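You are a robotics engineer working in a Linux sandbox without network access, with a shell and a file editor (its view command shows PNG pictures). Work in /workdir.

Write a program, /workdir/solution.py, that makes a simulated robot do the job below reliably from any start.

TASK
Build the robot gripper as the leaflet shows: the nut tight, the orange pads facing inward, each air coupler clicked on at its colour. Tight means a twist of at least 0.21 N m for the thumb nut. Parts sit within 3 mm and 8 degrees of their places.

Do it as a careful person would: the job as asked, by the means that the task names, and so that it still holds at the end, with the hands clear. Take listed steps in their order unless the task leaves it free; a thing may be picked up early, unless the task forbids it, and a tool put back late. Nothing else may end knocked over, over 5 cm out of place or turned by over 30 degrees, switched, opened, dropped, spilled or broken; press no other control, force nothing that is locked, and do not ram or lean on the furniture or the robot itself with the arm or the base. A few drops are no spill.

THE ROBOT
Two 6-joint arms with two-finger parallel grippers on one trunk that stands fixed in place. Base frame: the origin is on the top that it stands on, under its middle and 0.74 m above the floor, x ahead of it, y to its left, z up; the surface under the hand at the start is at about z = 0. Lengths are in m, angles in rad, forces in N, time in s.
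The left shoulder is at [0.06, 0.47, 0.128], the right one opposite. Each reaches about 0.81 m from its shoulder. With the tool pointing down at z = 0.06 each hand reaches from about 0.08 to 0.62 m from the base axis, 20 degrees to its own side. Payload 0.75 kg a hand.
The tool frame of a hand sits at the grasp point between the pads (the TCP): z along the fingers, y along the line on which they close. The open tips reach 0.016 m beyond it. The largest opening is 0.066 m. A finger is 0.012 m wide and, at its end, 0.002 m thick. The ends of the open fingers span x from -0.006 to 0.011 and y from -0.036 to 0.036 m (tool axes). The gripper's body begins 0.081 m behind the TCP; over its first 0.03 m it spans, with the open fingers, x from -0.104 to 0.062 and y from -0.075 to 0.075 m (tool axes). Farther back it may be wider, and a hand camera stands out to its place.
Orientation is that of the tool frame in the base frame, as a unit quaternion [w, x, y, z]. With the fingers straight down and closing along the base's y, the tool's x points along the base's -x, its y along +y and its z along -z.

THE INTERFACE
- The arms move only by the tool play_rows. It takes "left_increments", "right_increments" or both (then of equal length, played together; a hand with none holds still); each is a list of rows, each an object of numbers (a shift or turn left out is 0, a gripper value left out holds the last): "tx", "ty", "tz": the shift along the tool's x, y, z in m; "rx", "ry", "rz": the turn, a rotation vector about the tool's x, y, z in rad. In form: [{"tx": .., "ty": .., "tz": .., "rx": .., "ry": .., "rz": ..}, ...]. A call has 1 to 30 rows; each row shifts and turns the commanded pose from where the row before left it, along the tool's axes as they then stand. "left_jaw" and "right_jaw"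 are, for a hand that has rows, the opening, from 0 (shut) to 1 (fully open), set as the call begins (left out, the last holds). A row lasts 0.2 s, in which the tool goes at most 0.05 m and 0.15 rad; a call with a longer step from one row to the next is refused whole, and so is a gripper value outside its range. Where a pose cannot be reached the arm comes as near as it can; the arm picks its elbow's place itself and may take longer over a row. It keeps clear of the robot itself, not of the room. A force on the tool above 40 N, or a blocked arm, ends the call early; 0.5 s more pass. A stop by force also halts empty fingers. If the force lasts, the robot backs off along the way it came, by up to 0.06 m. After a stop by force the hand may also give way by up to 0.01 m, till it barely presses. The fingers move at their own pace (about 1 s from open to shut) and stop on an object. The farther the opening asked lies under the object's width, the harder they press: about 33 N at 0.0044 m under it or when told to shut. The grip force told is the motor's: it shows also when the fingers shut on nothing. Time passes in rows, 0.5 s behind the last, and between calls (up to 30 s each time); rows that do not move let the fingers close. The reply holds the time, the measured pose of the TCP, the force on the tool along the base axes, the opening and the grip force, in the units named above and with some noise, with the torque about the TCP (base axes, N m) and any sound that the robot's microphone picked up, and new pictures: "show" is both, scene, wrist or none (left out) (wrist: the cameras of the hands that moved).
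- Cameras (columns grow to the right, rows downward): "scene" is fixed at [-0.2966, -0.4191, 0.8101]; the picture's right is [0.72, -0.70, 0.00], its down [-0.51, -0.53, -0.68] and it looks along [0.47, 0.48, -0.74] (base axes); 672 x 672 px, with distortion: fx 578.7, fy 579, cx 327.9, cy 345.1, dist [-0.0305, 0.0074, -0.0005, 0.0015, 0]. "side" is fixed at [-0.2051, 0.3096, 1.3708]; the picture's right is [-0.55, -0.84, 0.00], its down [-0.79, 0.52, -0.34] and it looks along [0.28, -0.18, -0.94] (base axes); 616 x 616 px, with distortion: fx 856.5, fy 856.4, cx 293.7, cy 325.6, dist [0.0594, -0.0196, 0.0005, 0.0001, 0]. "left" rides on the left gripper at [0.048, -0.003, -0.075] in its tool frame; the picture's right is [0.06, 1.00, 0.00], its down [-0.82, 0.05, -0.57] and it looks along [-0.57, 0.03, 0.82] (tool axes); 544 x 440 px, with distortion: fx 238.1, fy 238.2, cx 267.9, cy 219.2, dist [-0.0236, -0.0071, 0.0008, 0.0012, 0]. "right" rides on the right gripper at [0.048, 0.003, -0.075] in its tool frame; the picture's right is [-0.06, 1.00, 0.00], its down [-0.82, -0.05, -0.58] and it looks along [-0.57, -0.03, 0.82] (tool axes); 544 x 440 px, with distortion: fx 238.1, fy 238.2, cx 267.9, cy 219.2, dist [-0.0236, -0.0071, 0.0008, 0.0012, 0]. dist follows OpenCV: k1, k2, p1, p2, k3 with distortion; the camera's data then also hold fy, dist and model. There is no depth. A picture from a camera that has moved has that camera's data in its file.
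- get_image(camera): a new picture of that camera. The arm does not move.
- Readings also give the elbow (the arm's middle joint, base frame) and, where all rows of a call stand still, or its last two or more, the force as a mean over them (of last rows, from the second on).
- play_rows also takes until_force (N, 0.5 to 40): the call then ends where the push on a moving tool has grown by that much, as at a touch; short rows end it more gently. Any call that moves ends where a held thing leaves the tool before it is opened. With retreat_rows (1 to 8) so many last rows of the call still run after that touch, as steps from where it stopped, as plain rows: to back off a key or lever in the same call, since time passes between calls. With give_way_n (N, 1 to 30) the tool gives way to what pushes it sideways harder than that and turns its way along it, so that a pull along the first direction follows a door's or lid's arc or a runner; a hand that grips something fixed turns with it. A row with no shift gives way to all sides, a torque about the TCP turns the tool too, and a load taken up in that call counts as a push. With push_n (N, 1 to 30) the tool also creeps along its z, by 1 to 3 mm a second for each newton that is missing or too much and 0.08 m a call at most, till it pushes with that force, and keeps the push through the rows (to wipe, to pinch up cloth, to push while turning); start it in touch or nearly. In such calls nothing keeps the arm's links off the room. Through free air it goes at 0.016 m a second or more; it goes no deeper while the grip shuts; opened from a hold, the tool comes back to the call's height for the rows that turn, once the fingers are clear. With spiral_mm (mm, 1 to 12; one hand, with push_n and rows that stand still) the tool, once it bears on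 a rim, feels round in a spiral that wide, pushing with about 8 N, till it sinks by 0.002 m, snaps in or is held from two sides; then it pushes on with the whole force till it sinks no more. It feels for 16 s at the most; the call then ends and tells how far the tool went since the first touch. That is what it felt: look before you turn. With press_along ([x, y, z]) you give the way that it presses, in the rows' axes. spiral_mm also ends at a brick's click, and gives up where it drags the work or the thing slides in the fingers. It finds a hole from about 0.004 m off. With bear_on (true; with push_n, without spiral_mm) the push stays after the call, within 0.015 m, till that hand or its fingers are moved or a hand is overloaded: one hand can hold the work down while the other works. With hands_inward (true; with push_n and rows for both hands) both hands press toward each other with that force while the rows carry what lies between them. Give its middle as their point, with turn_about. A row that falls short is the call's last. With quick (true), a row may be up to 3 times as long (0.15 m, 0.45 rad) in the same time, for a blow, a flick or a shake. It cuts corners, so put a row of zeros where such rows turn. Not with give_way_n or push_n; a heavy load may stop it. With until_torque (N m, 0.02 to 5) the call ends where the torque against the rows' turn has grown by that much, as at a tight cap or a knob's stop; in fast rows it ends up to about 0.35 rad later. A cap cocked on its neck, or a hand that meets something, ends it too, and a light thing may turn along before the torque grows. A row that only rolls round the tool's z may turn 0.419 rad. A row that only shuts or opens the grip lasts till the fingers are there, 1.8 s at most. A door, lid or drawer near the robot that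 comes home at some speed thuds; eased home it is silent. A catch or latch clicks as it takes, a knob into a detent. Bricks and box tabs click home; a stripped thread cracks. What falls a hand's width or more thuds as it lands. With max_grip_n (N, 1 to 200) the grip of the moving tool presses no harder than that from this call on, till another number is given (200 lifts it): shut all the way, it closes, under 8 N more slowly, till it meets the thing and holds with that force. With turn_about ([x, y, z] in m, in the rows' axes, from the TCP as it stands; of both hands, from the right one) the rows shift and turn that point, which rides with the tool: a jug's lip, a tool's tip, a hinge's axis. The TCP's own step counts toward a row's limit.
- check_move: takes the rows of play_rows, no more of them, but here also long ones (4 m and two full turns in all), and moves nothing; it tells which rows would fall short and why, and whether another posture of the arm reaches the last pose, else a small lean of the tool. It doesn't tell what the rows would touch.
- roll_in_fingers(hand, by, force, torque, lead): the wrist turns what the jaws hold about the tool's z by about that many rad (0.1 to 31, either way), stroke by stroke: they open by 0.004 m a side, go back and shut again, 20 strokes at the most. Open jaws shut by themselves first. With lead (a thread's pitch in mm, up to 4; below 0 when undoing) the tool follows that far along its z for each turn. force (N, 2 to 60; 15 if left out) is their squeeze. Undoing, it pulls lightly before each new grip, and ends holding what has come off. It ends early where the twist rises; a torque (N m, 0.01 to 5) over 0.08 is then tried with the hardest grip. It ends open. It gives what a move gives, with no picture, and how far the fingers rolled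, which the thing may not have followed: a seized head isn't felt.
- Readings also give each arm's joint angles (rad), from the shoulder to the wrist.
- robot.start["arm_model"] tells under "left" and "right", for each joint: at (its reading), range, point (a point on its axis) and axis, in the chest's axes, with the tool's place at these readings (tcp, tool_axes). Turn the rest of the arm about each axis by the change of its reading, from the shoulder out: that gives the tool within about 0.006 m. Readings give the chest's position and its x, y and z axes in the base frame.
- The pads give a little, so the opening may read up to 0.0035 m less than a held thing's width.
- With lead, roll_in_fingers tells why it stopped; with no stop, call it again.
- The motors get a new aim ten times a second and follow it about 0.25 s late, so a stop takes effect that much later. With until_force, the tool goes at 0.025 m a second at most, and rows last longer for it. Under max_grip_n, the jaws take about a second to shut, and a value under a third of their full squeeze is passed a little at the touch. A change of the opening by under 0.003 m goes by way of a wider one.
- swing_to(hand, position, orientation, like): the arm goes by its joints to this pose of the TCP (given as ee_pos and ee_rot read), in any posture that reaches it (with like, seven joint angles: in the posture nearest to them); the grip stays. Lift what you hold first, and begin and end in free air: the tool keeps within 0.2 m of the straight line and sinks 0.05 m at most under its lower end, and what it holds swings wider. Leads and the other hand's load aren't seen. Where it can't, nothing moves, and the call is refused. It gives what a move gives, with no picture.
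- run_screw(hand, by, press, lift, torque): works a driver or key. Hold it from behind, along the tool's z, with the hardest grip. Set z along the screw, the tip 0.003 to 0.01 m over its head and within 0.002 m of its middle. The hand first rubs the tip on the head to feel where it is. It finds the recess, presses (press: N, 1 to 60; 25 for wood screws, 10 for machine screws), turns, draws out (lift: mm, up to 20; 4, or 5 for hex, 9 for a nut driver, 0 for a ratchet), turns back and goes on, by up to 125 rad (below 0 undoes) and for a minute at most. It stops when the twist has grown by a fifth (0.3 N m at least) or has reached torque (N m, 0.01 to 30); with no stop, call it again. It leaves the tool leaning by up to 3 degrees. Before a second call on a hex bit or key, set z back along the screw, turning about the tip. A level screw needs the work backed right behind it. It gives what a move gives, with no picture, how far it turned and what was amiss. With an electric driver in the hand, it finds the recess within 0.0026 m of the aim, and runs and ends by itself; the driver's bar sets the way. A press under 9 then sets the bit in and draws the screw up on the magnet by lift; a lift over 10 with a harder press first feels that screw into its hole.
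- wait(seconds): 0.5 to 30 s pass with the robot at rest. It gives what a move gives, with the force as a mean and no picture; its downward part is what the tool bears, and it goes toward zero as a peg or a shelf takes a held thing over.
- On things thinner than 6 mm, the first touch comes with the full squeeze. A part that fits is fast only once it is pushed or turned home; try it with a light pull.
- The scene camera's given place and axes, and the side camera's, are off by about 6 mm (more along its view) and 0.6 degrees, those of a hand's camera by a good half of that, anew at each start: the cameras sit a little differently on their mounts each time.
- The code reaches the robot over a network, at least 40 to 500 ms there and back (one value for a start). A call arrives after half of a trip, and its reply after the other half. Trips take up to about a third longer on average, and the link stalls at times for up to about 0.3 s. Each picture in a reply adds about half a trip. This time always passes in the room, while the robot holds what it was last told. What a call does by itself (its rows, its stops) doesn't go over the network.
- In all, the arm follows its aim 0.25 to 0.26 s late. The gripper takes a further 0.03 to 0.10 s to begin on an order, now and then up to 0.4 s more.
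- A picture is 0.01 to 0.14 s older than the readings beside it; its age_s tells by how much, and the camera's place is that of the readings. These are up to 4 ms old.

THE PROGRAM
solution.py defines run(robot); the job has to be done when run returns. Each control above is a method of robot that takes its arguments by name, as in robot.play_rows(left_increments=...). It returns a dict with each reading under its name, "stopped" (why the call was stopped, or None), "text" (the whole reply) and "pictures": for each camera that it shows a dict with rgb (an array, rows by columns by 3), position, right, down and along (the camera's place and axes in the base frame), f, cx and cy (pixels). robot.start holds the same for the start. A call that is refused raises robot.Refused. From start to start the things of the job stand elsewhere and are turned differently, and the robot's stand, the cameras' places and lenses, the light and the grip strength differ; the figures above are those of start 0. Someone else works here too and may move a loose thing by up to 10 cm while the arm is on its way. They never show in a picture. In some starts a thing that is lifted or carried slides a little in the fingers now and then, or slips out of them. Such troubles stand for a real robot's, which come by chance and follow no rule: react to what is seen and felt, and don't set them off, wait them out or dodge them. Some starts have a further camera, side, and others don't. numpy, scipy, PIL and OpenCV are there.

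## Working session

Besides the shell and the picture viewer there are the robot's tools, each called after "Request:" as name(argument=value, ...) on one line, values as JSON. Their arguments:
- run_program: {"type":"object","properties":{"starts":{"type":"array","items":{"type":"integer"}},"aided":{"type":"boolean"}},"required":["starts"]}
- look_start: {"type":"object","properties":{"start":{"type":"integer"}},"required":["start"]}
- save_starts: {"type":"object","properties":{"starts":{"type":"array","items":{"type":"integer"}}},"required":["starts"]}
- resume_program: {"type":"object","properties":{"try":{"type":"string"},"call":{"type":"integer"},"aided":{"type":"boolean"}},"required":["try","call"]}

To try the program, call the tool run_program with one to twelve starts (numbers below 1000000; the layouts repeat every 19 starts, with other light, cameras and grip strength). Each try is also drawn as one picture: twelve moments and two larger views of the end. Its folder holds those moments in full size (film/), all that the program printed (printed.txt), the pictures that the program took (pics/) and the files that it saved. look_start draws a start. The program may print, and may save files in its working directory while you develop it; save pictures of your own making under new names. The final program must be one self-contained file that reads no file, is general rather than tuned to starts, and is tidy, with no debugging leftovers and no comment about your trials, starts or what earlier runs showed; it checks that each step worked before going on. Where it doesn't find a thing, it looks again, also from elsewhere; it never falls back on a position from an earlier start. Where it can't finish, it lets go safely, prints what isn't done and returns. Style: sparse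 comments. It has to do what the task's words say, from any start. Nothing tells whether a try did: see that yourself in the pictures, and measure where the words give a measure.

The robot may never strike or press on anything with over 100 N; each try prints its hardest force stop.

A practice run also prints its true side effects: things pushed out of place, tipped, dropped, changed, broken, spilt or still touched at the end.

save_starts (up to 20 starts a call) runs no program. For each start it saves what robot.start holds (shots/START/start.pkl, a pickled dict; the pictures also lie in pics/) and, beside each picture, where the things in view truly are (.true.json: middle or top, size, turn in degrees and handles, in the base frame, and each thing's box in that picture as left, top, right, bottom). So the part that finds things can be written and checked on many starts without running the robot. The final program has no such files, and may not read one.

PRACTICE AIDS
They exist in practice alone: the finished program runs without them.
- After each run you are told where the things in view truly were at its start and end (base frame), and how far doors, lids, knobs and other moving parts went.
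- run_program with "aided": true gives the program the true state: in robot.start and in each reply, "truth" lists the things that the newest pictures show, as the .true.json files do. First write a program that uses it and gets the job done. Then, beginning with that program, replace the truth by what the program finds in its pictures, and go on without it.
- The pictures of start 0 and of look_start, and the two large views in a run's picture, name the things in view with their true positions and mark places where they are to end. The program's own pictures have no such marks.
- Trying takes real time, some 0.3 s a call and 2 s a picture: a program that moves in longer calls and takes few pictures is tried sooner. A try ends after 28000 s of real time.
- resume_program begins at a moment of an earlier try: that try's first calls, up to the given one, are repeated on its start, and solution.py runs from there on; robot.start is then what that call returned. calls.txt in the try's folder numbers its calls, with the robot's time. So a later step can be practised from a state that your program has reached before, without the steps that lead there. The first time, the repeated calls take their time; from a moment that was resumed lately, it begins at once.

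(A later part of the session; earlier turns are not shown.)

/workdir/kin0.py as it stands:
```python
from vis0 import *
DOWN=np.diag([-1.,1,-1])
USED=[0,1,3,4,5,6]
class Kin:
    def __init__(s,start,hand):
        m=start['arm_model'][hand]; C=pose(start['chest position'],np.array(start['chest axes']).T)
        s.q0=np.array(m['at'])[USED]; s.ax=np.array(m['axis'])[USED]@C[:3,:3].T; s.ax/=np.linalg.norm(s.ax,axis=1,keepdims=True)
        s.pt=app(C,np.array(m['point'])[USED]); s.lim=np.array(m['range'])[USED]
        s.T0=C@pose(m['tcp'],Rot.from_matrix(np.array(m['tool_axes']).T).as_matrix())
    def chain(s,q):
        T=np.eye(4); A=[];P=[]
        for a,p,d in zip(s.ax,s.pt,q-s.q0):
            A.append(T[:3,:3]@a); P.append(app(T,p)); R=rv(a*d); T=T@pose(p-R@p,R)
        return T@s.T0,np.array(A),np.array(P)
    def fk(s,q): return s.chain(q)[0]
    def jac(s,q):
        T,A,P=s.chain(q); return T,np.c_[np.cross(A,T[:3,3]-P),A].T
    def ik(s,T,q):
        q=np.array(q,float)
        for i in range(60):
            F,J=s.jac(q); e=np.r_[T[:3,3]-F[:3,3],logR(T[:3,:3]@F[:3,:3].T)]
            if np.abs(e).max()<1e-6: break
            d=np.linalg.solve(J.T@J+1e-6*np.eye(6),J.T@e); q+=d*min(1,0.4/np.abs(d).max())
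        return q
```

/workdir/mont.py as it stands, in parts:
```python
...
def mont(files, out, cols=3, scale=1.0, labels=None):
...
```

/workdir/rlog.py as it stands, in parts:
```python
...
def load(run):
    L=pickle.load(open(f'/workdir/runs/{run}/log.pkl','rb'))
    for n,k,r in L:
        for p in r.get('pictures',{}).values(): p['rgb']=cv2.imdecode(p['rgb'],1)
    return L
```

```bash
cd /workdir && ls && cat lib_geo.py && cat lib_parts.py
```

```text
cal1.pkl
cal1.py
cal2.pkl
cal2.py
cam.py
dev.py
ds1.py
e1.py
geo1.py
geo2.pkl
geo2.py
kin0.py
lib_geo.py
lib_parts.py
logw.py
mk.py
mont.py
pics
plot.py
rlog.py
runs
shots
solution.py
start0
v
vis0.py
import cv2
import numpy as np
from scipy.spatial.transform import Rotation

# Lengths are in mm and angles in rad, except where the robot is addressed.
DEG = np.pi / 180
UP = np.array([0., 0., 1.])
DOWN = np.diag([-1., 1., -1.])
inv = np.linalg.inv
norm = np.linalg.norm


def rot(v):
    return cv2.Rodrigues(np.array(v, float))[0]


def rotvec(R):
    return Rotation.from_matrix(R).as_rotvec()


def pose(p=(0, 0, 0), R=None):
    T = np.eye(4)
    T[:3, 3] = p
    if R is not None:
        T[:3, :3] = R
    return T


def flat(x=0., y=0., yaw=0., z=0.):
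    return pose((x, y, z), rot(UP * yaw))


def twist(x):
    return pose(x[:3], rot(x[3:6]))


def untwist(T):
    return np.r_[T[:3, 3], rotvec(T[:3, :3])]


def carry(T, P):
    return P @ T[:3, :3].T + T[:3, 3]


def yaw_of(T):
    return np.arctan2(T[1, 0], T[0, 0])


def wrap(a):
    return (a + np.pi) % (2 * np.pi) - np.pi


class Box:
    def __init__(self, x, y, z, colour, yaw=0.):
        self.lo, self.hi = np.array([x, y, z], float).T
        self.colour, self.R = colour, rot(UP * yaw)

    def depth(self, P):
        Q = P @ self.R
        return np.minimum(Q - self.lo, self.hi - Q).min(-1)

    def edges(self, step):
        out = []
        for i, t in enumerate(np.eye(3)):
            j, k = (i + 1) % 3, (i + 2) % 3
            n = max(2, int((self.hi[i] - self.lo[i]) / step))
            along = np.linspace(self.lo[i], self.hi[i], n + 2)[1:-1]
            for u in (self.lo[j], self.hi[j]):
                for v in (self.lo[k], self.hi[k]):
                    p = np.zeros((n, 3))
                    p[:, i], p[:, j], p[:, k] = along, u, v
                    out.append(np.stack([p, p * 0 + t, p * 0 + np.eye(3)[j]], 1) @ self.R.T)
        return np.concatenate(out)


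class Cylinder:
    def __init__(self, r, z, colour, at=(0., 0.)):
        self.r, self.z, self.colour, self.at = r, z, colour, np.array(at[:2], float)

    def depth(self, P):
        radial = self.r - np.hypot(P[..., 0] - self.at[0], P[..., 1] - self.at[1])
        return np.minimum(radial, np.minimum(P[..., 2] - self.z[0], self.z[1] - P[..., 2]))

    def edges(self, step):
        n = max(16, int(2 * np.pi * self.r / step))
        a = (np.arange(n) + .5) * 2 * np.pi / n
        out = np.stack([np.cos(a), np.sin(a), 0 * a], 1)
        return np.concatenate([np.stack([out * self.r + np.r_[self.at, z], np.cross(UP, out), out], 1)
                               for z in self.z])

    def outline(self, eye, step):
        d = eye[:2] - self.at
        if norm(d) < 1.5 * self.r:
            return np.zeros((0, 3, 3))
        n = max(2, int((self.z[1] - self.z[0]) / step / 2))
        rows = []
        for side in (-1, 1):
            a = np.arctan2(d[1], d[0]) + side * np.arccos(self.r / norm(d))
            out = np.array([np.cos(a), np.sin(a), 0])
            rows += [[out * self.r + np.r_[self.at, z], UP, out] for z in np.linspace(*self.z, n + 2)[1:-1]]
        return np.array(rows)


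class Shape:
    """Solids laid over one another in order; a solid of colour 0 is a hollow."""

    def __init__(self, solids, step=1.3):
        self.solids, self.step = solids, step
        E = np.concatenate([s.edges(step) for s in solids])
        a, b = 0.05 * E[:, 2], 0.05 * np.cross(E[:, 1], E[:, 2])
        near = np.stack([self.colour(E[:, 0] + i * a + j * b) for i in (-1, 1) for j in (-1, 1)], 1)
        filled = (near > 0).sum(1)
        two_tone = (filled == 2) & (near.sum(1) != 2 * near.max(1))
        E = E[(filled == 1) | two_tone]
        self.corners = E[np.unique(E[:, :2].reshape(-1, 6).round(2), axis=0, return_index=True)[1]]
        self.radius = norm(E[:, 0, :2], axis=1).max()
        self.height = E[:, 0, 2].max()

    def colour(self, P):
        c = np.zeros(P.shape[:-1], int)
        for s in self.solids:
            c[s.depth(P) > 0] = s.colour
        return c

    def depth(self, P):
        d = np.full(P.shape[:-1], -1e3)
        for s in self.solids:
            d = np.maximum(d, s.depth(P)) if s.colour else np.minimum(d, -s.depth(P))
        return d

    def edges(self, eye):
        out = [self.corners]
        for s in self.solids:
            if isinstance(s, Cylinder) and s.colour and s.z[1] - s.z[0] > 4:
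                E = s.outline(eye, self.step)
                out.append(E[(self.depth(E[:, 0] + 0.1 * E[:, 2]) < 0) & (self.depth(E[:, 0] - 0.1 * E[:, 2]) > 0)])
        return np.concatenate(out)


SIGHT = np.cumsum(np.linspace(0.5, 3.0, 48))


def hidden(P, eye, blockers):
    """Which points P have a blocker (pose, shape, margin) between them and the eye."""
    d = eye - P
    length = norm(d, axis=1, keepdims=True)
    Q = P[:, None] + np.minimum(SIGHT, length)[..., None] * (d / length)[:, None]
    out = np.zeros(len(P), bool)
    for T, shape, margin in blockers:
        L = carry(inv(T), Q)
        close = (np.hypot(L[..., 0], L[..., 1]) < shape.radius + 3) & (L[..., 2] < shape.height + 3)
        hit = np.zeros(close.shape, bool)
        hit[close] = shape.depth(L[close]) > -margin
        out |= hit.any(1)
    return out


class View:
    def __init__(self, pic):
        self.rgb = pic['rgb']
        self.height, self.width = self.rgb.shape[:2]
        self.K = np.array([[pic['f'], 0, pic['cx']], [0, pic.get('fy', pic['f']), pic['cy']], [0, 0, 1.]])
        self.dist = np.array(pic.get('dist', np.zeros(5)), float)
        axes = np.stack([pic['right'], pic['down'], pic['along']], 1)
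        self.T = pose(np.array(pic['position']) * 1e3, Rotation.from_matrix(axes).as_matrix())
        self.img = cv2.GaussianBlur(self.rgb.astype(np.float32), (0, 0), 0.7)

    def project(self, P):
        z = np.maximum(P[..., 2], 1.)
        x, y = P[..., 0] / z, P[..., 1] / z
        k1, k2, p1, p2, k3 = self.dist
        r2 = np.minimum(x * x + y * y, 3.)
        g = 1 + r2 * (k1 + r2 * (k2 + r2 * k3))
        u = x * g + 2 * p1 * x * y + p2 * (r2 + 2 * x * x)
        v = y * g + p1 * (r2 + 2 * y * y) + 2 * p2 * x * y
        return np.stack([u, v], -1) * self.K.diagonal()[:2] + self.K[:2, 2]

    def rays(self, uv):
        n = cv2.undistortPoints(np.array(uv, float).reshape(-1, 1, 2), self.K, self.dist).reshape(-1, 2)
        return np.c_[n, np.ones(len(n))]

    def within(self, uv, border=3):
        return ((uv > border) & (uv < np.array([self.width, self.height]) - 1 - border)).all(-1)

    def sample(self, uv, img=None):
        uv = np.clip(uv, -1e3, 1e4).astype(np.float32)
        return cv2.remap(self.img if img is None else img, uv[..., 0], uv[..., 1], cv2.INTER_LINEAR,
                         borderMode=cv2.BORDER_REPLICATE)

    def normals(self, T, E):
        uv = self.project(carry(T, E[:, 0]))
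        t = self.project(carry(T, E[:, 0] + 0.1 * E[:, 1])) - uv
        t /= norm(t, axis=1, keepdims=True) + 1e-9
        return uv, t, np.c_[t[:, 1], -t[:, 0]]

    def snap(self, T, E, reach):
        """For each model edge point, the nearby picture edge: place, normal and weight."""
        uv, t, n = self.normals(T, E)
        d = np.arange(-reach - 1, reach + 1.01, 0.5)
        grid = uv[:, None] + d[None, :, None] * n[:, None]
        profile = sum(self.sample(grid + k * t[:, None]) for k in (-1.3, 0, 1.3)) / 3
        g, d = norm(profile[:, 2:] - profile[:, :-2], axis=2), d[1:-1]
        peak = (g[:, 1:-1] >= g[:, 2:]) & (g[:, 1:-1] > g[:, :-2])
        worth = np.where(peak, np.sqrt(g[:, 1:-1]) * np.exp(-(d[1:-1] / reach) ** 2 * 0.7), 0)
        i, k = worth.argmax(1) + 1, np.arange(len(E))
        a, b, c = g[k, i - 1], g[k, i], g[k, i + 1]
        shift = d[i] + 0.25 * np.clip((a - c) / np.minimum(a - 2 * b + c, -1e-6), -1, 1)
        good = (worth.max(1) > 0) & self.within(uv)
        return uv + shift[:, None] * n, n, np.where(good, b * b / (b * b + 64), 0)


def fit(view, place, shape, x, information, reaches, blockers=None, edges=None):
    """Fits parameters x of place(x), a shape's pose in the camera, to the picture's edges.

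    information: inverse covariance of the prior, which lies at x = 0.
    Returns x, the picture's own information on it, and the share of edges that were met.
    """
    x = np.array(x, float)
    seen, share, E = np.zeros((len(x), len(x))), 0., None
    for count, reach in enumerate(reaches):
        T = place(x)
        if count % 2 == 0:
            E = visible(view, T, shape, blockers(x) if blockers else []) if edges is None else edges
        if len(E) < 8:
            return x, seen * 0, 0.
        target, n, weight = view.snap(T, E, reach)

        def miss(v):
            return ((view.project(carry(place(v), E[:, 0])) - target) * n).sum(1)

        scale = max(0.45, 0.22 * reach)
        J = np.stack([(miss(x + 1e-5 * e) - miss(x)) / 1e-5 for e in np.eye(len(x))], 1)
        for _ in range(5):
            r = miss(x)
            w = weight / (1 + (r / scale) ** 2) / (2 * scale) ** 2
            seen = (J.T * w) @ J
            x = x - np.linalg.solve(seen + information, (J.T * w) @ r + information @ x)
        share = float(np.mean(weight * np.exp(-miss(x) ** 2 / 2)))
    return x, seen, share


def visible(view, T, shape, blockers):
    eye = inv(T)[:3, 3]
    E = shape.edges(eye)
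    P = carry(T, E[:, 0])
    keep = view.within(view.project(P)) & (P[:, 2] > 10)
    E, P = E[keep], P[keep]
    return E[~hidden(P, np.zeros(3), [(T, shape, -0.12)] + list(blockers))]
from lib_geo import *
STEEL, GREY, BLUE, RED, ORANGE, BLACK, YELLOW, BRASS, BRONZE = range(1, 10)
G0=dict(H=50.,Rb=18.3,sw=10.4,se=55.,sd=12.,rp=47.1,rd=12.4,rs=47.1,rh=6.05,rn=4.,hn=10.6,rt=3.9,ht=25.3,
  p_r=17.8,p_h=12.,p_hr=8.8,p_H=27.,p_i=4.5,p_o0=3.,p_o1=7.,
  r_r=17.8,r_i=9.5,r_h=13.,n_r=13.8,n_i=4.5,n_h=16.5,n_0=4.,c_r=28.,c_i=4.7,c_h=10.,
  s_l=18.,s_w=10.,s_h=13.,s_p0=3.,s_p1=13.,s_pw=5.,s_H=26.,
  f_b0=-12.5,f_b1=6.5,f_w=10.,f_h=22.,f_u0=-3.5,f_u1=8.5,f_u2=18.,f_H=52.5,f_p1=12.5,f_p0=34.,f_uw=10.,f_pw=10.,
  k_r=8.,k_i=3.2,k_H=27.,k_h=14.,k_r0=7.5,e_r=6.,e_H=42.,e_h=28.,e_r0=5.6)
def polar(r,a): return r*np.array([np.cos(a),np.sin(a)])
def build(G):
    g=type('g',(),G); H=g.H
    body=[Cylinder(62,(5,H),GREY)]+[Box((0,g.se),(-g.sw,g.sw),(H-g.sd,H+1),0,(60+120*k)*DEG) for k in range(3)]
    body+=[Cylinder(g.Rb,(H-27,H+1),0),Cylinder(g.rh,(H-20,H+1),0,(g.rs,0)),Cylinder(g.rt,(H-27,H+g.ht),STEEL)]
    for a,c in ((120,RED),(240,BLUE)): body+=[Cylinder(g.rd,(H-1,H),c,polar(g.rp,a*DEG)),Cylinder(g.rn,(H-.5,H+g.hn),BRASS,polar(g.rp,a*DEG))]
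    S={'gripper body':lambda:Shape(body,2.2),
     'piston':lambda:Shape([Cylinder(g.p_r,(g.p_o0,g.p_h),STEEL),Cylinder(g.p_r,(g.p_o0,g.p_o1),BLACK),Cylinder(g.p_hr,(g.p_h-1,g.p_H),STEEL),Cylinder(g.p_i,(-1,40),0)]),
     'bronze ring':lambda:Shape([Cylinder(g.r_r,(0,g.r_h),BRONZE),Cylinder(g.r_i,(-1,40),0)]),
     'thumb nut':lambda:Shape([Cylinder(g.n_r,(g.n_0,g.n_h),BRASS),Cylinder(g.n_i,(-1,40),0)]),
     'round cover':lambda:Shape([Cylinder(g.c_r,(0,g.c_h),BLUE),Cylinder(g.c_i,(-1,40),0)]),
     'jaw slide':lambda:Shape([Box((-g.s_l,g.s_l),(-g.s_w,g.s_w),(0,g.s_h),STEEL),Box((g.s_p0,g.s_p1),(-g.s_pw,g.s_pw),(g.s_h-1,g.s_H),STEEL)]),
     'gripper finger':lambda:Shape([Box((g.f_b0,g.f_b1),(-g.f_w,g.f_w),(0,g.f_h),BLACK),Box((g.f_u0,g.f_u1),(-g.f_w,g.f_w),(g.f_u2,g.f_H),BLACK),Box((g.f_u1,g.f_p1),(-g.f_w,g.f_w),(g.f_p0,g.f_H),ORANGE)]),
     'blue air coupler':lambda:Shape([Cylinder(g.k_r0,(0,g.k_h+1),STEEL),Cylinder(g.k_r,(g.k_h,g.k_H),BLUE),Cylinder(g.k_i,(15,40),0)]),
     'red air coupler':lambda:Shape([Cylinder(g.k_r0,(0,g.k_h+1),STEEL),Cylinder(g.k_r,(g.k_h,g.k_H),RED),Cylinder(g.k_i,(15,40),0)]),
     'jaw sensor':lambda:Shape([Cylinder(g.e_r0,(0,g.e_h+1),STEEL),Cylinder(g.e_r,(g.e_h,g.e_H),YELLOW)])}
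    return S
```

```bash
cd /workdir && cat dev.py && cat rlog.py logw.py mont.py mk.py && cat cal2.py
```

```text
from lib_geo import *
import rlog
from mont import mont
np.set_printoptions(suppress=True,linewidth=200,precision=2)
USED=[0,1,3,4,5,6]
def q2R(q): return Rotation.from_quat([q[1],q[2],q[3],q[0]]).as_matrix()
def read_pose(r,h): return pose(np.array(r[h+'_ee_pos'])*1e3,q2R(r[h+'_ee_rot']))
def shots(run):
    L=rlog.load(run); S=L[0][2]; out=[]
    for i,(n,k,r) in enumerate(L):
        if n=='note':
            r=L[i+1][2]; h=k['hand']
            out.append(dict(tag=k['tag'],hand=h,T=k.get('T'),r=r,view=View(r['pictures'][h]),q=np.array(r[h+'_joint angles'])[USED],w=r[h+'_width']*1e3,tool=read_pose(r,h)))
    return S,out
def big(view,k): return cv2.resize(view.rgb[...,::-1],None,fx=k,fy=k,interpolation=cv2.INTER_CUBIC)
def dots(im,uv,k,col=(0,255,0),r=12):
    for u,v in uv:
        if abs(u)<5000 and abs(v)<5000: cv2.circle(im,(int(((u+.5)*k-.5)*16),int(((v+.5)*k-.5)*16)),r,col,-1,cv2.LINE_AA,4)
def draw(view,T,shape,im,k,col=(0,255,0),blockers=()):
    dots(im,view.project(carry(T,visible(view,T,shape,blockers)[:,0])),k,col)
def crop(im,view,P,k,half=60):
    u,v=(view.project(np.array(P,float))*k).astype(int); h=int(half*k)
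    u=np.clip(u,0,im.shape[1]); v=np.clip(v,0,im.shape[0])
    return cv2.copyMakeBorder(im,h,h,h,h,0)[v:v+2*h,u:u+2*h]
def true_pose(t):
    return flat(t['centre'][0]*1e3,t['centre'][1]*1e3,(t['yaw']-(90 if 'body' in t['name'] else 0))*DEG)
class Kin:
    def __init__(s,start,hand):
        m=start['arm_model'][hand]; C=pose(np.array(start['chest position'])*1e3,np.array(start['chest axes']).T)
        s.q0=np.array(m['at'])[USED]; s.ax=np.array(m['axis'])[USED]@C[:3,:3].T; s.ax/=norm(s.ax,axis=1,keepdims=True)
        s.pt=carry(C,np.array(m['point'])[USED]*1e3); s.lim=np.array(m['range'])[USED]
        s.T0=C@pose(np.array(m['tcp'])*1e3,Rotation.from_matrix(np.array(m['tool_axes']).T).as_matrix())
    def chain(s,q):
        T=np.eye(4); A=[];P=[]
        for a,p,d in zip(s.ax,s.pt,q-s.q0):
            A.append(T[:3,:3]@a); P.append(carry(T,p)); R=rot(a*d); T=T@pose(p-R@p,R)
        return T@s.T0,np.array(A),np.array(P)
    def fk(s,q): return s.chain(q)[0]
    def jac(s,q):
        T,A,P=s.chain(q); return T,np.c_[np.cross(A,T[:3,3]-P),A].T
    def ik(s,T,q):
        q=np.array(q,float); W=np.r_[[1e-3]*3,1,1,1]
        for i in range(60):
            F,J=s.jac(q); e=W*np.r_[T[:3,3]-F[:3,3],rotvec(T[:3,:3]@F[:3,:3].T)]; J=J*W[:,None]
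            if np.abs(e).max()<1e-6: break
            d=np.linalg.solve(J.T@J+1e-6*np.eye(6),J.T@e); q+=d*min(1,0.4/np.abs(d).max())
        return q
    def grav(s,q):
        T,A,P=s.chain(q); out=np.zeros(6)
        for n,c,m in ((2,P[2],0.6),(4,P[4],0.9),(6,carry(T,np.array([-10,0,-110.])),0.9)):
            out[:n]+=(np.cross(A[:n],c-P[:n])@-UP)*m*9.81e-3
        return out
import pickle, cv2
def load(run):
    L=pickle.load(open(f'/workdir/runs/{run}/log.pkl','rb'))
    for n,k,r in L:
        for p in r.get('pictures',{}).values(): p['rgb']=cv2.imdecode(p['rgb'],1)
    return L
import pickle as _pk, time as _tm, cv2 as _cv
class Logged:
    """Development wrapper: records every call and reply."""
    def __init__(s,robot): s._r=robot; s.start=robot.start; s.Refused=robot.Refused; s.log=[('start',{},s._slim(robot.start))]; s.t0=_tm.time()
    def _slim(s,r):
        r=dict(r); r['pictures']={k:dict(p,rgb=_cv.imencode('.png',p['rgb'])[1]) for k,p in r.get('pictures',{}).items()}; return r
    def note(s,tag,**k): s.log.append(('note',dict(k,tag=tag),{}))
    def save(s): _pk.dump(s.log,open('log.pkl','wb')); print('real s',round(_tm.time()-s.t0))
    def __getattr__(s,name):
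        f=getattr(s._r,name)
        def g(**k):
            r=f(**k); s.log.append((name,k,s._slim(r))); return r
        return g
import sys, cv2, numpy as np
def mont(files, out, cols=3, scale=1.0, labels=None):
    ims=[cv2.imread(f) if isinstance(f,str) else f for f in files]
    ims=[cv2.resize(i,None,fx=scale,fy=scale,interpolation=cv2.INTER_AREA if scale<1 else cv2.INTER_CUBIC) for i in ims]
    h=max(i.shape[0] for i in ims); w=max(i.shape[1] for i in ims)
    rows=(len(ims)+cols-1)//cols
    M=np.zeros((rows*h,cols*w,3),np.uint8)
    for k,i in enumerate(ims):
        r,c=divmod(k,cols); M[r*h:r*h+i.shape[0],c*w:c*w+i.shape[1]]=i
        lab=labels[k] if labels else (files[k].split('/')[-1][:-4] if isinstance(files[k],str) else str(k))
        cv2.putText(M,lab,(c*w+3,r*h+14),cv2.FONT_HERSHEY_SIMPLEX,0.45,(0,255,255),1,cv2.LINE_AA)
    cv2.imwrite(out,M)
if __name__=='__main__':
    mont(sys.argv[4:],sys.argv[1],int(sys.argv[2]),float(sys.argv[3]))
import sys,re
out=''
for f in sys.argv[1:]:
    out+=re.sub(r'(?m)^from (vis0|kin0|lib\w*) import \*\n','',open(f).read())+'\n'
open('solution.py','w').write(out)
from dev import *
import pickle
from scipy.optimize import least_squares
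D=pickle.load(open('cal1.pkl','rb'))
def campose(K,o,th):
    q=o['q']; g=K.grav(q); d=th[:6].copy(); d[[1,2,4]]+=th[12:15]*g[[1,2,4]]
    return twist(th[15:21])@K.fk(q+d)@inv(K.fk(q))@o['view'].T@twist(th[6:12])
def solve(K,obs,sig):
    def res(z):
        th=z*sig; r=[z]
        for o in obs: r.append(o['L']@untwist(inv(o['C'])@campose(K,o,th)))
        return np.concatenate(r)
    return least_squares(res,np.zeros(len(sig)),loss='soft_l1',f_scale=2).x*sig
def whiten(o,T,I):
    # information about the camera pose, in its own frame, with floor noise
    Jm=np.stack([untwist(T@twist(1e-4*e)@inv(T))/1e-4 for e in np.eye(6)],1)
    Cov=Jm@inv(I+1e-6*np.eye(6))@Jm.T
    Jt=np.stack([untwist(pose([0,0,90])@twist(1e-4*e)@pose([0,0,-90]))/1e-4 for e in np.eye(6)],1)
    return np.linalg.cholesky(inv(Cov+Jt@np.diag([.4**2]*3+[.003**2]*3)@Jt.T)).T
SIG=np.r_[[.03]*6,[3]*3,[.008]*3,[.004,.006,.02],[.4,.4,.3,1e-5,1e-5,.005]]
if __name__=='__main__':
  for run,(S,O) in D.items():
    B=true_pose(S['truth'][0])
    for h in ('left','right'):
        K=Kin(S,h); obs=[o for o in O if o['hand']==h and o.get('share',0)>.55 and o['tag']=='body']
        for o in obs: o['C']=B@inv(o['CB']); o['L']=whiten(o,o['CB'],o['I'])
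        th=solve(K,obs,SIG)
        print(run,h,'off',th[:6]/DEG,'mount',th[6:9],th[9:12]/DEG,'flex',th[12:15]/DEG)
        E=[]
        for o in obs:
            P=campose(K,o,th); tcp=inv(o['view'].T)@o['tool'][:,3]
            E.append(np.r_[(o['C']@tcp-P@tcp)[:3],rotvec(o['C'][:3,:3]@P[:3,:3].T)/DEG])
        print('    rms',np.sqrt(np.mean(np.square(E),0)),len(obs))
        S['th_'+h]=th
  pickle.dump(D,open('cal2.pkl','wb'))
```

View /workdir/start0/pics/000_scene.png

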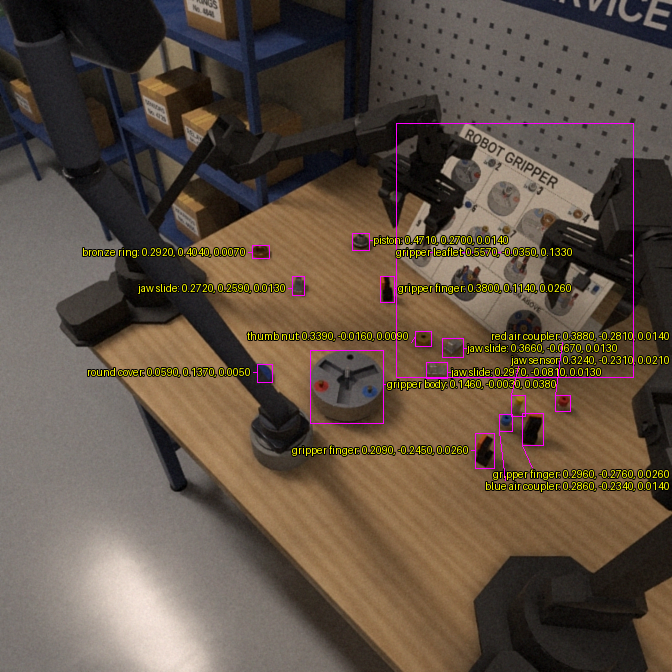

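```bash
cd /workdir && ls -lt v | head -50; ls runs; cat cal1.py; cat ds1.py
```

```text
total 3924
-rw-r--r-- 1 agent agent 1002186 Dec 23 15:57 a.png
-rw-r--r-- 1 agent agent 3012205 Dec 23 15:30 b.png
002_start3
003_start7
004_start7
005_start7
006_start1
007_start1
007_start2
008_start11
008_start13
008_start2
008_start4
from dev import *
from lib_parts import *
import pickle,sys
SH={k:f() for k,f in build(G0).items()}
out={}
for run in ('008_start2','008_start11','008_start13','008_start4'):
    S,O=shots(run); B=true_pose(S['truth'][0]); ims=[]
    for h in ('left','right'):
        corr=np.eye(4)
        for o in O:
            if o['hand']!=h or o['tag'] not in('body','jaw'): continue
            v=o['view']; T0=inv(corr@v.T)@B; best=None
            for d in ([0,0],[8,0],[-8,0],[0,8],[0,-8]):
                x,I,sh=fit(v,lambda x:T0@twist(x),SH['gripper body'],np.r_[d,0,0,0,0],np.diag([1/15**2]*3+[1/.06**2]*3),(20,14,9,6,4,2.5,2))
                if best is None or sh>best[2]: best=x,I,sh
                if sh>0.55: break
            x,I,sh=best; o['CB']=T0@twist(x); o['I']=I; o['share']=sh
            C=B@inv(o['CB'])
            if sh>0.5: corr=C@inv(v.T)
            tcp=inv(v.T)@o['tool'][:,3]
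            print(run,h,o['tag'],round(sh,2),'tcp err',(C@tcp-o['tool'][:,3])[:3],'rot',rotvec(C[:3,:3]@v.T[:3,:3].T)/DEG,'q',o['q'])
    out[run]=(S,O)
pickle.dump(out,open('cal1.pkl','wb'))
from kin0 import *
import rlog
def shots(run):
    L=rlog.load(run); S=L[0][2]; out=[]
    for i,(n,k,r) in enumerate(L):
        if n=='note':
            r=L[i+1][2]; h=k['hand']
            out.append(dict(tag=k['tag'],hand=h,T=k.get('T'),r=r,view=View(r['pictures'][h]),q=np.array(r[h+'_joint angles'])[USED],w=r[h+'_width']))
    return S,out
```

```bash
cd /workdir && cat > t1.py <<'E'
from dev import *
L=rlog.load('005_start7')
for i,(n,k,r) in enumerate(L):
    print(i,n,{a:(b if a in('camera','show','tag','hand') else '..') for a,b in k.items()},list(r.get('pictures',{})))
E
python3 t1.py | grep -v "\[\]" | head -60; ls runs/00[2345]*/pics | head -100; cat solution.py | tail -120
```

```text
runs/002_start3/pics:
000_left.json
000_left.png
000_right.json
000_right.png
000_scene.json
000_scene.png
000_side.json
000_side.png
003_left.json
003_left.png
005_left.json
005_left.png
009_left.json
009_left.png
011_left.json
011_left.png
019_right.json
019_right.png
021_right.json
021_right.png
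023_side.json
023_side.png
024_scene.json
024_scene.png

runs/003_start7/pics:
000_left.json
000_left.png
000_right.json
000_right.png
000_scene.json
000_scene.png
000_side.json
000_side.png
005_left.json
005_left.png
007_left.json
007_left.png
009_left.json
009_left.png
011_left.json
011_left.png
014_left.json
014_left.png
016_left.json
016_left.png
020_right.json
020_right.png
022_right.json
022_right.png
024_right.json
024_right.png
026_right.json
026_right.png
029_right.json
029_right.png
031_right.json
031_right.png

runs/004_start7/pics:
000_left.json
000_left.png
000_right.json
000_right.png
000_scene.json
000_scene.png
000_side.json
000_side.png
134_left.json
134_left.png

runs/005_start7/pics:
000_left.json
000_left.png
000_right.json
000_right.png
000_scene.json
000_scene.png
000_side.json
000_side.png
006_left.json
006_left.png
009_left.json
009_left.png
013_left.json
013_left.png
016_left.json
016_left.png
020_left.json
020_left.png
024_left.json
024_left.png
028_left.json
028_left.png
031_left.json
031_left.png
035_left.json
035_left.png
039_left.json
        u=x*g+2*p1*x*y+p2*(r2+2*x*x); v=y*g+p1*(r2+2*y*y)+2*p2*x*y
        return np.stack([u*s.K[0,0]+s.K[0,2],v*s.K[1,1]+s.K[1,2]],-1)
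    def rays(s,uv):
        n=cv2.undistortPoints(np.asarray(uv,float).reshape(-1,1,2),s.K,s.dist).reshape(-1,2)
        return np.c_[n,np.ones(len(n))]
    def sample(s,uv,img=None):
        return cv2.remap(s.img if img is None else img,uv[...,0].astype(np.float32),uv[...,1].astype(np.float32),cv2.INTER_LINEAR,borderMode=cv2.BORDER_REPLICATE)
def circle(r,z,c=(0,0),n=None,a0=0,a1=2*np.pi):
    n=n or 48
    a=a0+(np.arange(n)+.5)*(a1-a0)/n
    return np.c_[c[0]+r*np.cos(a),c[1]+r*np.sin(a),np.full(n,z),-np.sin(a),np.cos(a),np.zeros(n)]
def line(a,b,n=10):
    a=np.array(a,float);b=np.array(b,float);t=(np.arange(n)+1)/(n+1)
    return np.c_[a+t[:,None]*(b-a),np.tile((b-a)/np.linalg.norm(b-a),(n,1))]
def turned(E,a):
    R=rz(a); return np.c_[E[:,:3]@R.T,E[:,3:6]@R.T]
def measure(view,T,E,W):
    P=app(T,E[:,:3]*MM); uv=view.project(P); t=view.project(app(T,(E[:,:3]+0.1*E[:,3:6])*MM))-uv
    t/=np.linalg.norm(t,axis=1,keepdims=True)+1e-9; n=np.c_[t[:,1],-t[:,0]]
    d=np.arange(-W-1,W+1.01,0.5)
    G=uv[:,None]+d[None,:,None]*n[:,None]
    prof=sum(view.sample(G+k*t[:,None]) for k in (-1.2,0,1.2))/3
    g=np.linalg.norm(prof[:,2:]-prof[:,:-2],axis=2); d=d[1:-1]
    pk=(g[:,1:-1]>=g[:,2:])&(g[:,1:-1]>g[:,:-2])
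    sc=np.where(pk,g[:,1:-1]*np.exp(-0.5*(d[1:-1]/(0.7*W))**2),0)
    i=sc.argmax(1)+1; k=np.arange(len(E)); a,b,c=g[k,i-1],g[k,i],g[k,i+1]
    off=d[i]+0.5*np.clip(0.5*(a-c)/np.minimum(a-2*b+c,-1e-6),-.5,.5)
    ok=(sc.max(1)>3)&(uv[:,0]>3)&(uv[:,0]<view.w-4)&(uv[:,1]>3)&(uv[:,1]<view.h-4)&(P[:,2]>0.01)
    return uv+off[:,None]*n,n,np.where(ok,b/(b+10),0),off
def fit6(view,T,E,Ws=(12,8,5,3,2,2),prior=(0.01,0.1),mask=None):
    T0=T.copy(); x=np.zeros(6); Wp=np.r_[[1/prior[0]]*3,[1/prior[1]]*3]
    for W in Ws:
        m,n,w,off=measure(view,T0@twist(x),E,W)
        if mask is not None: w=w*(view.sample(m[None],mask)[0]<0.5)
        f=lambda x:((view.project(app(T0@twist(x),E[:,:3]*MM))-m)*n).sum(1)
        for it in range(4):
            r=f(x); J=np.stack([(f(x+1e-6*e)-r)/1e-6 for e in np.eye(6)],1)
            s=max(0.35,W*0.2); ww=w/(1+(r/s)**2)/s**2
            H=(J.T*ww)@J+np.diag(Wp**2); x=x-np.linalg.solve(H,(J.T*ww)@r+Wp**2*x)
    return T0@twist(x),(m,n,w,f(x))
def draw(view,T,E,im,k,col=(0,255,0)):
    for u,v in view.project(app(T,E[:,:3]*MM)):
        if abs(u)<5000 and abs(v)<5000: cv2.circle(im,(int(((u+.5)*k-.5)*16),int(((v+.5)*k-.5)*16)),12,col,-1,cv2.LINE_AA,4)
def big(view,k): return cv2.resize(view.rgb[...,::-1],None,fx=k,fy=k,interpolation=cv2.INTER_CUBIC)

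DOWN=np.diag([-1.,1,-1])
USED=[0,1,3,4,5,6]
class Kin:
    def __init__(s,start,hand):
        m=start['arm_model'][hand]; C=pose(start['chest position'],np.array(start['chest axes']).T)
        s.q0=np.array(m['at'])[USED]; s.ax=np.array(m['axis'])[USED]@C[:3,:3].T; s.ax/=np.linalg.norm(s.ax,axis=1,keepdims=True)
        s.pt=app(C,np.array(m['point'])[USED]); s.lim=np.array(m['range'])[USED]
        s.T0=C@pose(m['tcp'],Rot.from_matrix(np.array(m['tool_axes']).T).as_matrix())
    def chain(s,q):
        T=np.eye(4); A=[];P=[]
        for a,p,d in zip(s.ax,s.pt,q-s.q0):
            A.append(T[:3,:3]@a); P.append(app(T,p)); R=rv(a*d); T=T@pose(p-R@p,R)
        return T@s.T0,np.array(A),np.array(P)
    def fk(s,q): return s.chain(q)[0]
    def jac(s,q):
        T,A,P=s.chain(q); return T,np.c_[np.cross(A,T[:3,3]-P),A].T
    def ik(s,T,q):
        q=np.array(q,float)
        for i in range(60):
            F,J=s.jac(q); e=np.r_[T[:3,3]-F[:3,3],logR(T[:3,:3]@F[:3,:3].T)]
            if np.abs(e).max()<1e-6: break
            d=np.linalg.solve(J.T@J+1e-6*np.eye(6),J.T@e); q+=d*min(1,0.4/np.abs(d).max())
        return q

import pickle as _pk, time as _tm, cv2 as _cv
class Logged:
    """Development wrapper: records every call and reply."""
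    def __init__(s,robot): s._r=robot; s.start=robot.start; s.Refused=robot.Refused; s.log=[('start',{},s._slim(robot.start))]; s.t0=_tm.time()
    def _slim(s,r):
        r=dict(r); r['pictures']={k:dict(p,rgb=_cv.imencode('.png',p['rgb'])[1]) for k,p in r.get('pictures',{}).items()}; return r
    def note(s,tag,**k): s.log.append(('note',dict(k,tag=tag),{}))
    def save(s): _pk.dump(s.log,open('log.pkl','wb')); print('real s',round(_tm.time()-s.t0))
    def __getattr__(s,name):
        f=getattr(s._r,name)
        def g(**k):
            r=f(**k); s.log.append((name,k,s._slim(r))); return r
        return g

def R2q(R):
    q=Rot.from_matrix(R).as_quat(); return [float(q[3]),float(q[0]),float(q[1]),float(q[2])]
def row(A,B):
    x=untwist(inv(A)@B); return dict(zip(('tx','ty','tz','rx','ry','rz'),map(float,x)))
def run(robot):
    robot=Logged(robot); s=robot.start; rng=np.random.default_rng(1)
    Ks={h:Kin(s,h) for h in ('left','right')}; th=s['truth']
    leaf=[t for t in th if 'leaflet' in t['name']][0]['centre'][0]-0.1
    def park(h): robot.swing_to(hand=h,position=[0.25,0.42 if h=='left' else -0.42,0.25],orientation=R2q(DOWN))
    def shot(h,T,tag,jaw=None):
        try: robot.swing_to(hand=h,position=[float(v) for v in T[:3,3]],orientation=R2q(T[:3,:3]))
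        except robot.Refused as e: print(tag,'refused'); return
        robot.note(tag,hand=h,T=T)
        robot.play_rows(**{h+'_increments':[{}],'show':'wrist'})
    park('left'); park('right'); robot.get_image(camera='scene'); robot.get_image(camera='side')
    b=np.array(th[0]['centre'])*[1,1,0]
    for h,sg in (('left',1),('right',-1)):
        sh=np.array([0.06,0.47*sg,0])
        def frame(c,yaw,lean=0,roll=0):
            az=np.arctan2(*(c-sh)[1::-1]); return rz(az+np.radians(yaw))@rv([np.radians(roll),np.radians(-lean),0])@DOWN
        for yaw,lean,roll,z in ((0,10,0,.16),(0,30,0,.12),(-60,10,15,.13),(-120,0,15,.13),(60,10,-15,.13),(120,0,-15,.13),(0,0,0,.12)):
            R=frame(b,yaw,lean,roll); shot(h,pose(b+[0,0,z]-R[:,0]*0.025-R[:,2]*[.07,.07,0],R),'body')
        for jaw in (0.6,0.3,0.0,1.0):
            robot.note('jaw',hand=h); robot.play_rows(**{h+'_increments':[{}]*5,h+'_jaw':jaw,'show':'wrist'})
        for t in th[1:14]:
            c=np.array(t['centre'])
            if c[1]*sg<0.0 or np.linalg.norm((c-sh)[:2])>0.57: continue
            far=c[0]>leaf-0.13
            yaw=rng.uniform(-100,100) if not far else -sg*rng.uniform(60,120)
            R=frame(c,yaw); shot(h,pose(c*[1,1,0]+[0,0,0.10],R),t['name'])
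            if not far and np.linalg.norm((c-sh)[:2])>0.36:
                R=frame(c,0,35); shot(h,pose(c*[1,1,0]+[0,0,0.10]-R[:,2]*[.03,.03,0],R@rv([0,0.0,0])),t['name']+' side')
        for p in ([.25,.25*sg,.25],[.32,.1*sg,.22],[.15,.15*sg,.25]):
            shot(h,pose(p,frame(np.array(p),rng.uniform(-90,90))),'high')
        park(h)
    robot.save()
Traceback (most recent call last):
  File "/workdir/t1.py", line 2, in <module>
    L=rlog.load('005_start7')
  File "/workdir/rlog.py", line 4, in load
    for n,k,r in L:
        ^^^^^
ValueError: too many values to unpack (expected 3)
```

```bash
cd /workdir && python3 mont.py v/a.png 4 0.5 runs/002_start3/pics/0{03,05,09,11}_left.png runs/002_start3/pics/0{19,21}_right.png runs/003_start7/pics/0{05,07,09,11,14,16}_left.png runs/003_start7/pics/0{20,22,24,26}_right.png
```

```text
(no output)
```

View /workdir/v/a.png

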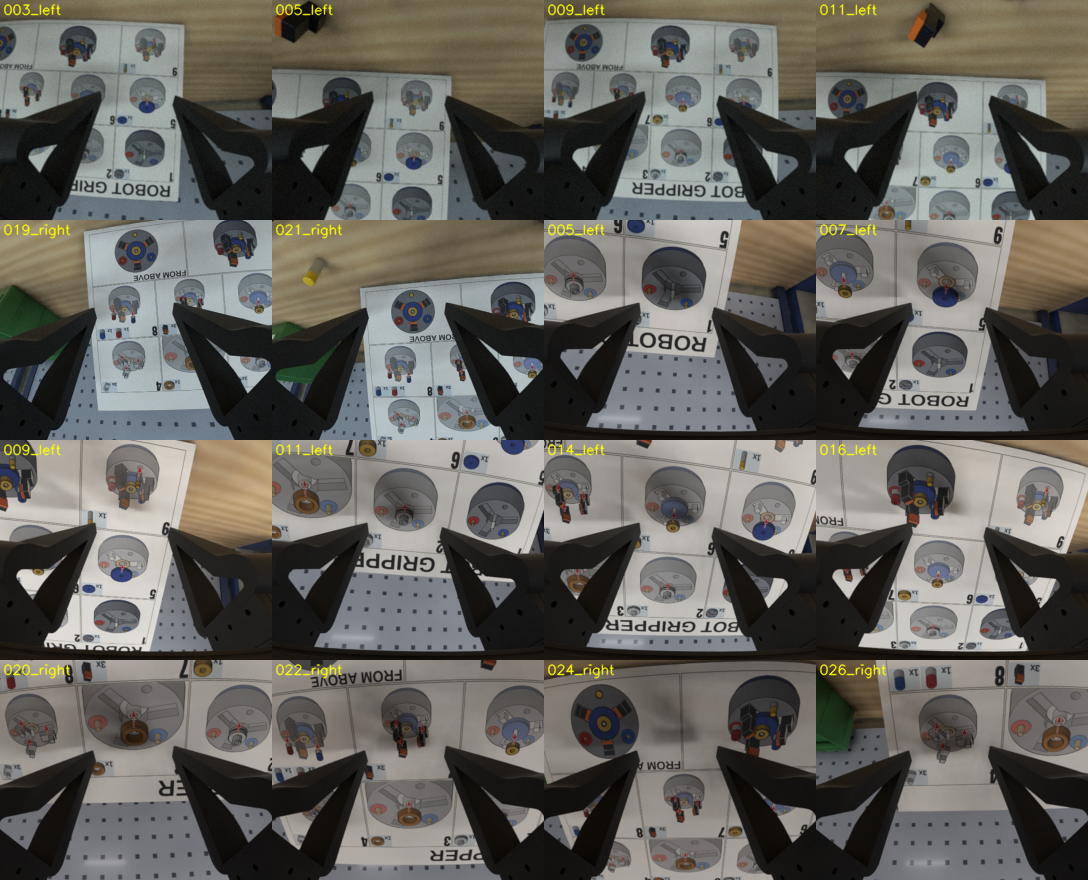

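```bash
cd /workdir && cat > t1.py <<'E'
from dev import *
def cr(f,x,y,h,k=4):
    im=cv2.imread(f); im=cv2.copyMakeBorder(im,200,200,200,200,0)[y+200-h:y+200+h,x+200-h:x+200+h]
    im=cv2.resize(im[::-1,::-1],(520,520),interpolation=cv2.INTER_CUBIC)
    return (255*(im/255.)**0.75).astype(np.uint8)
p='runs/003_start7/pics/'
mont([cr(p+'024_right.png',120,120,85),cr(p+'024_right.png',435,112,90),cr(p+'016_left.png',210,82,85),cr(p+'022_right.png',268,105,65),cr(p+'026_right.png',268,130,70),cr(p+'020_right.png',268,115,100)],'v/a.png',3)
E
python3 t1.py
```

```text
(no output)
```

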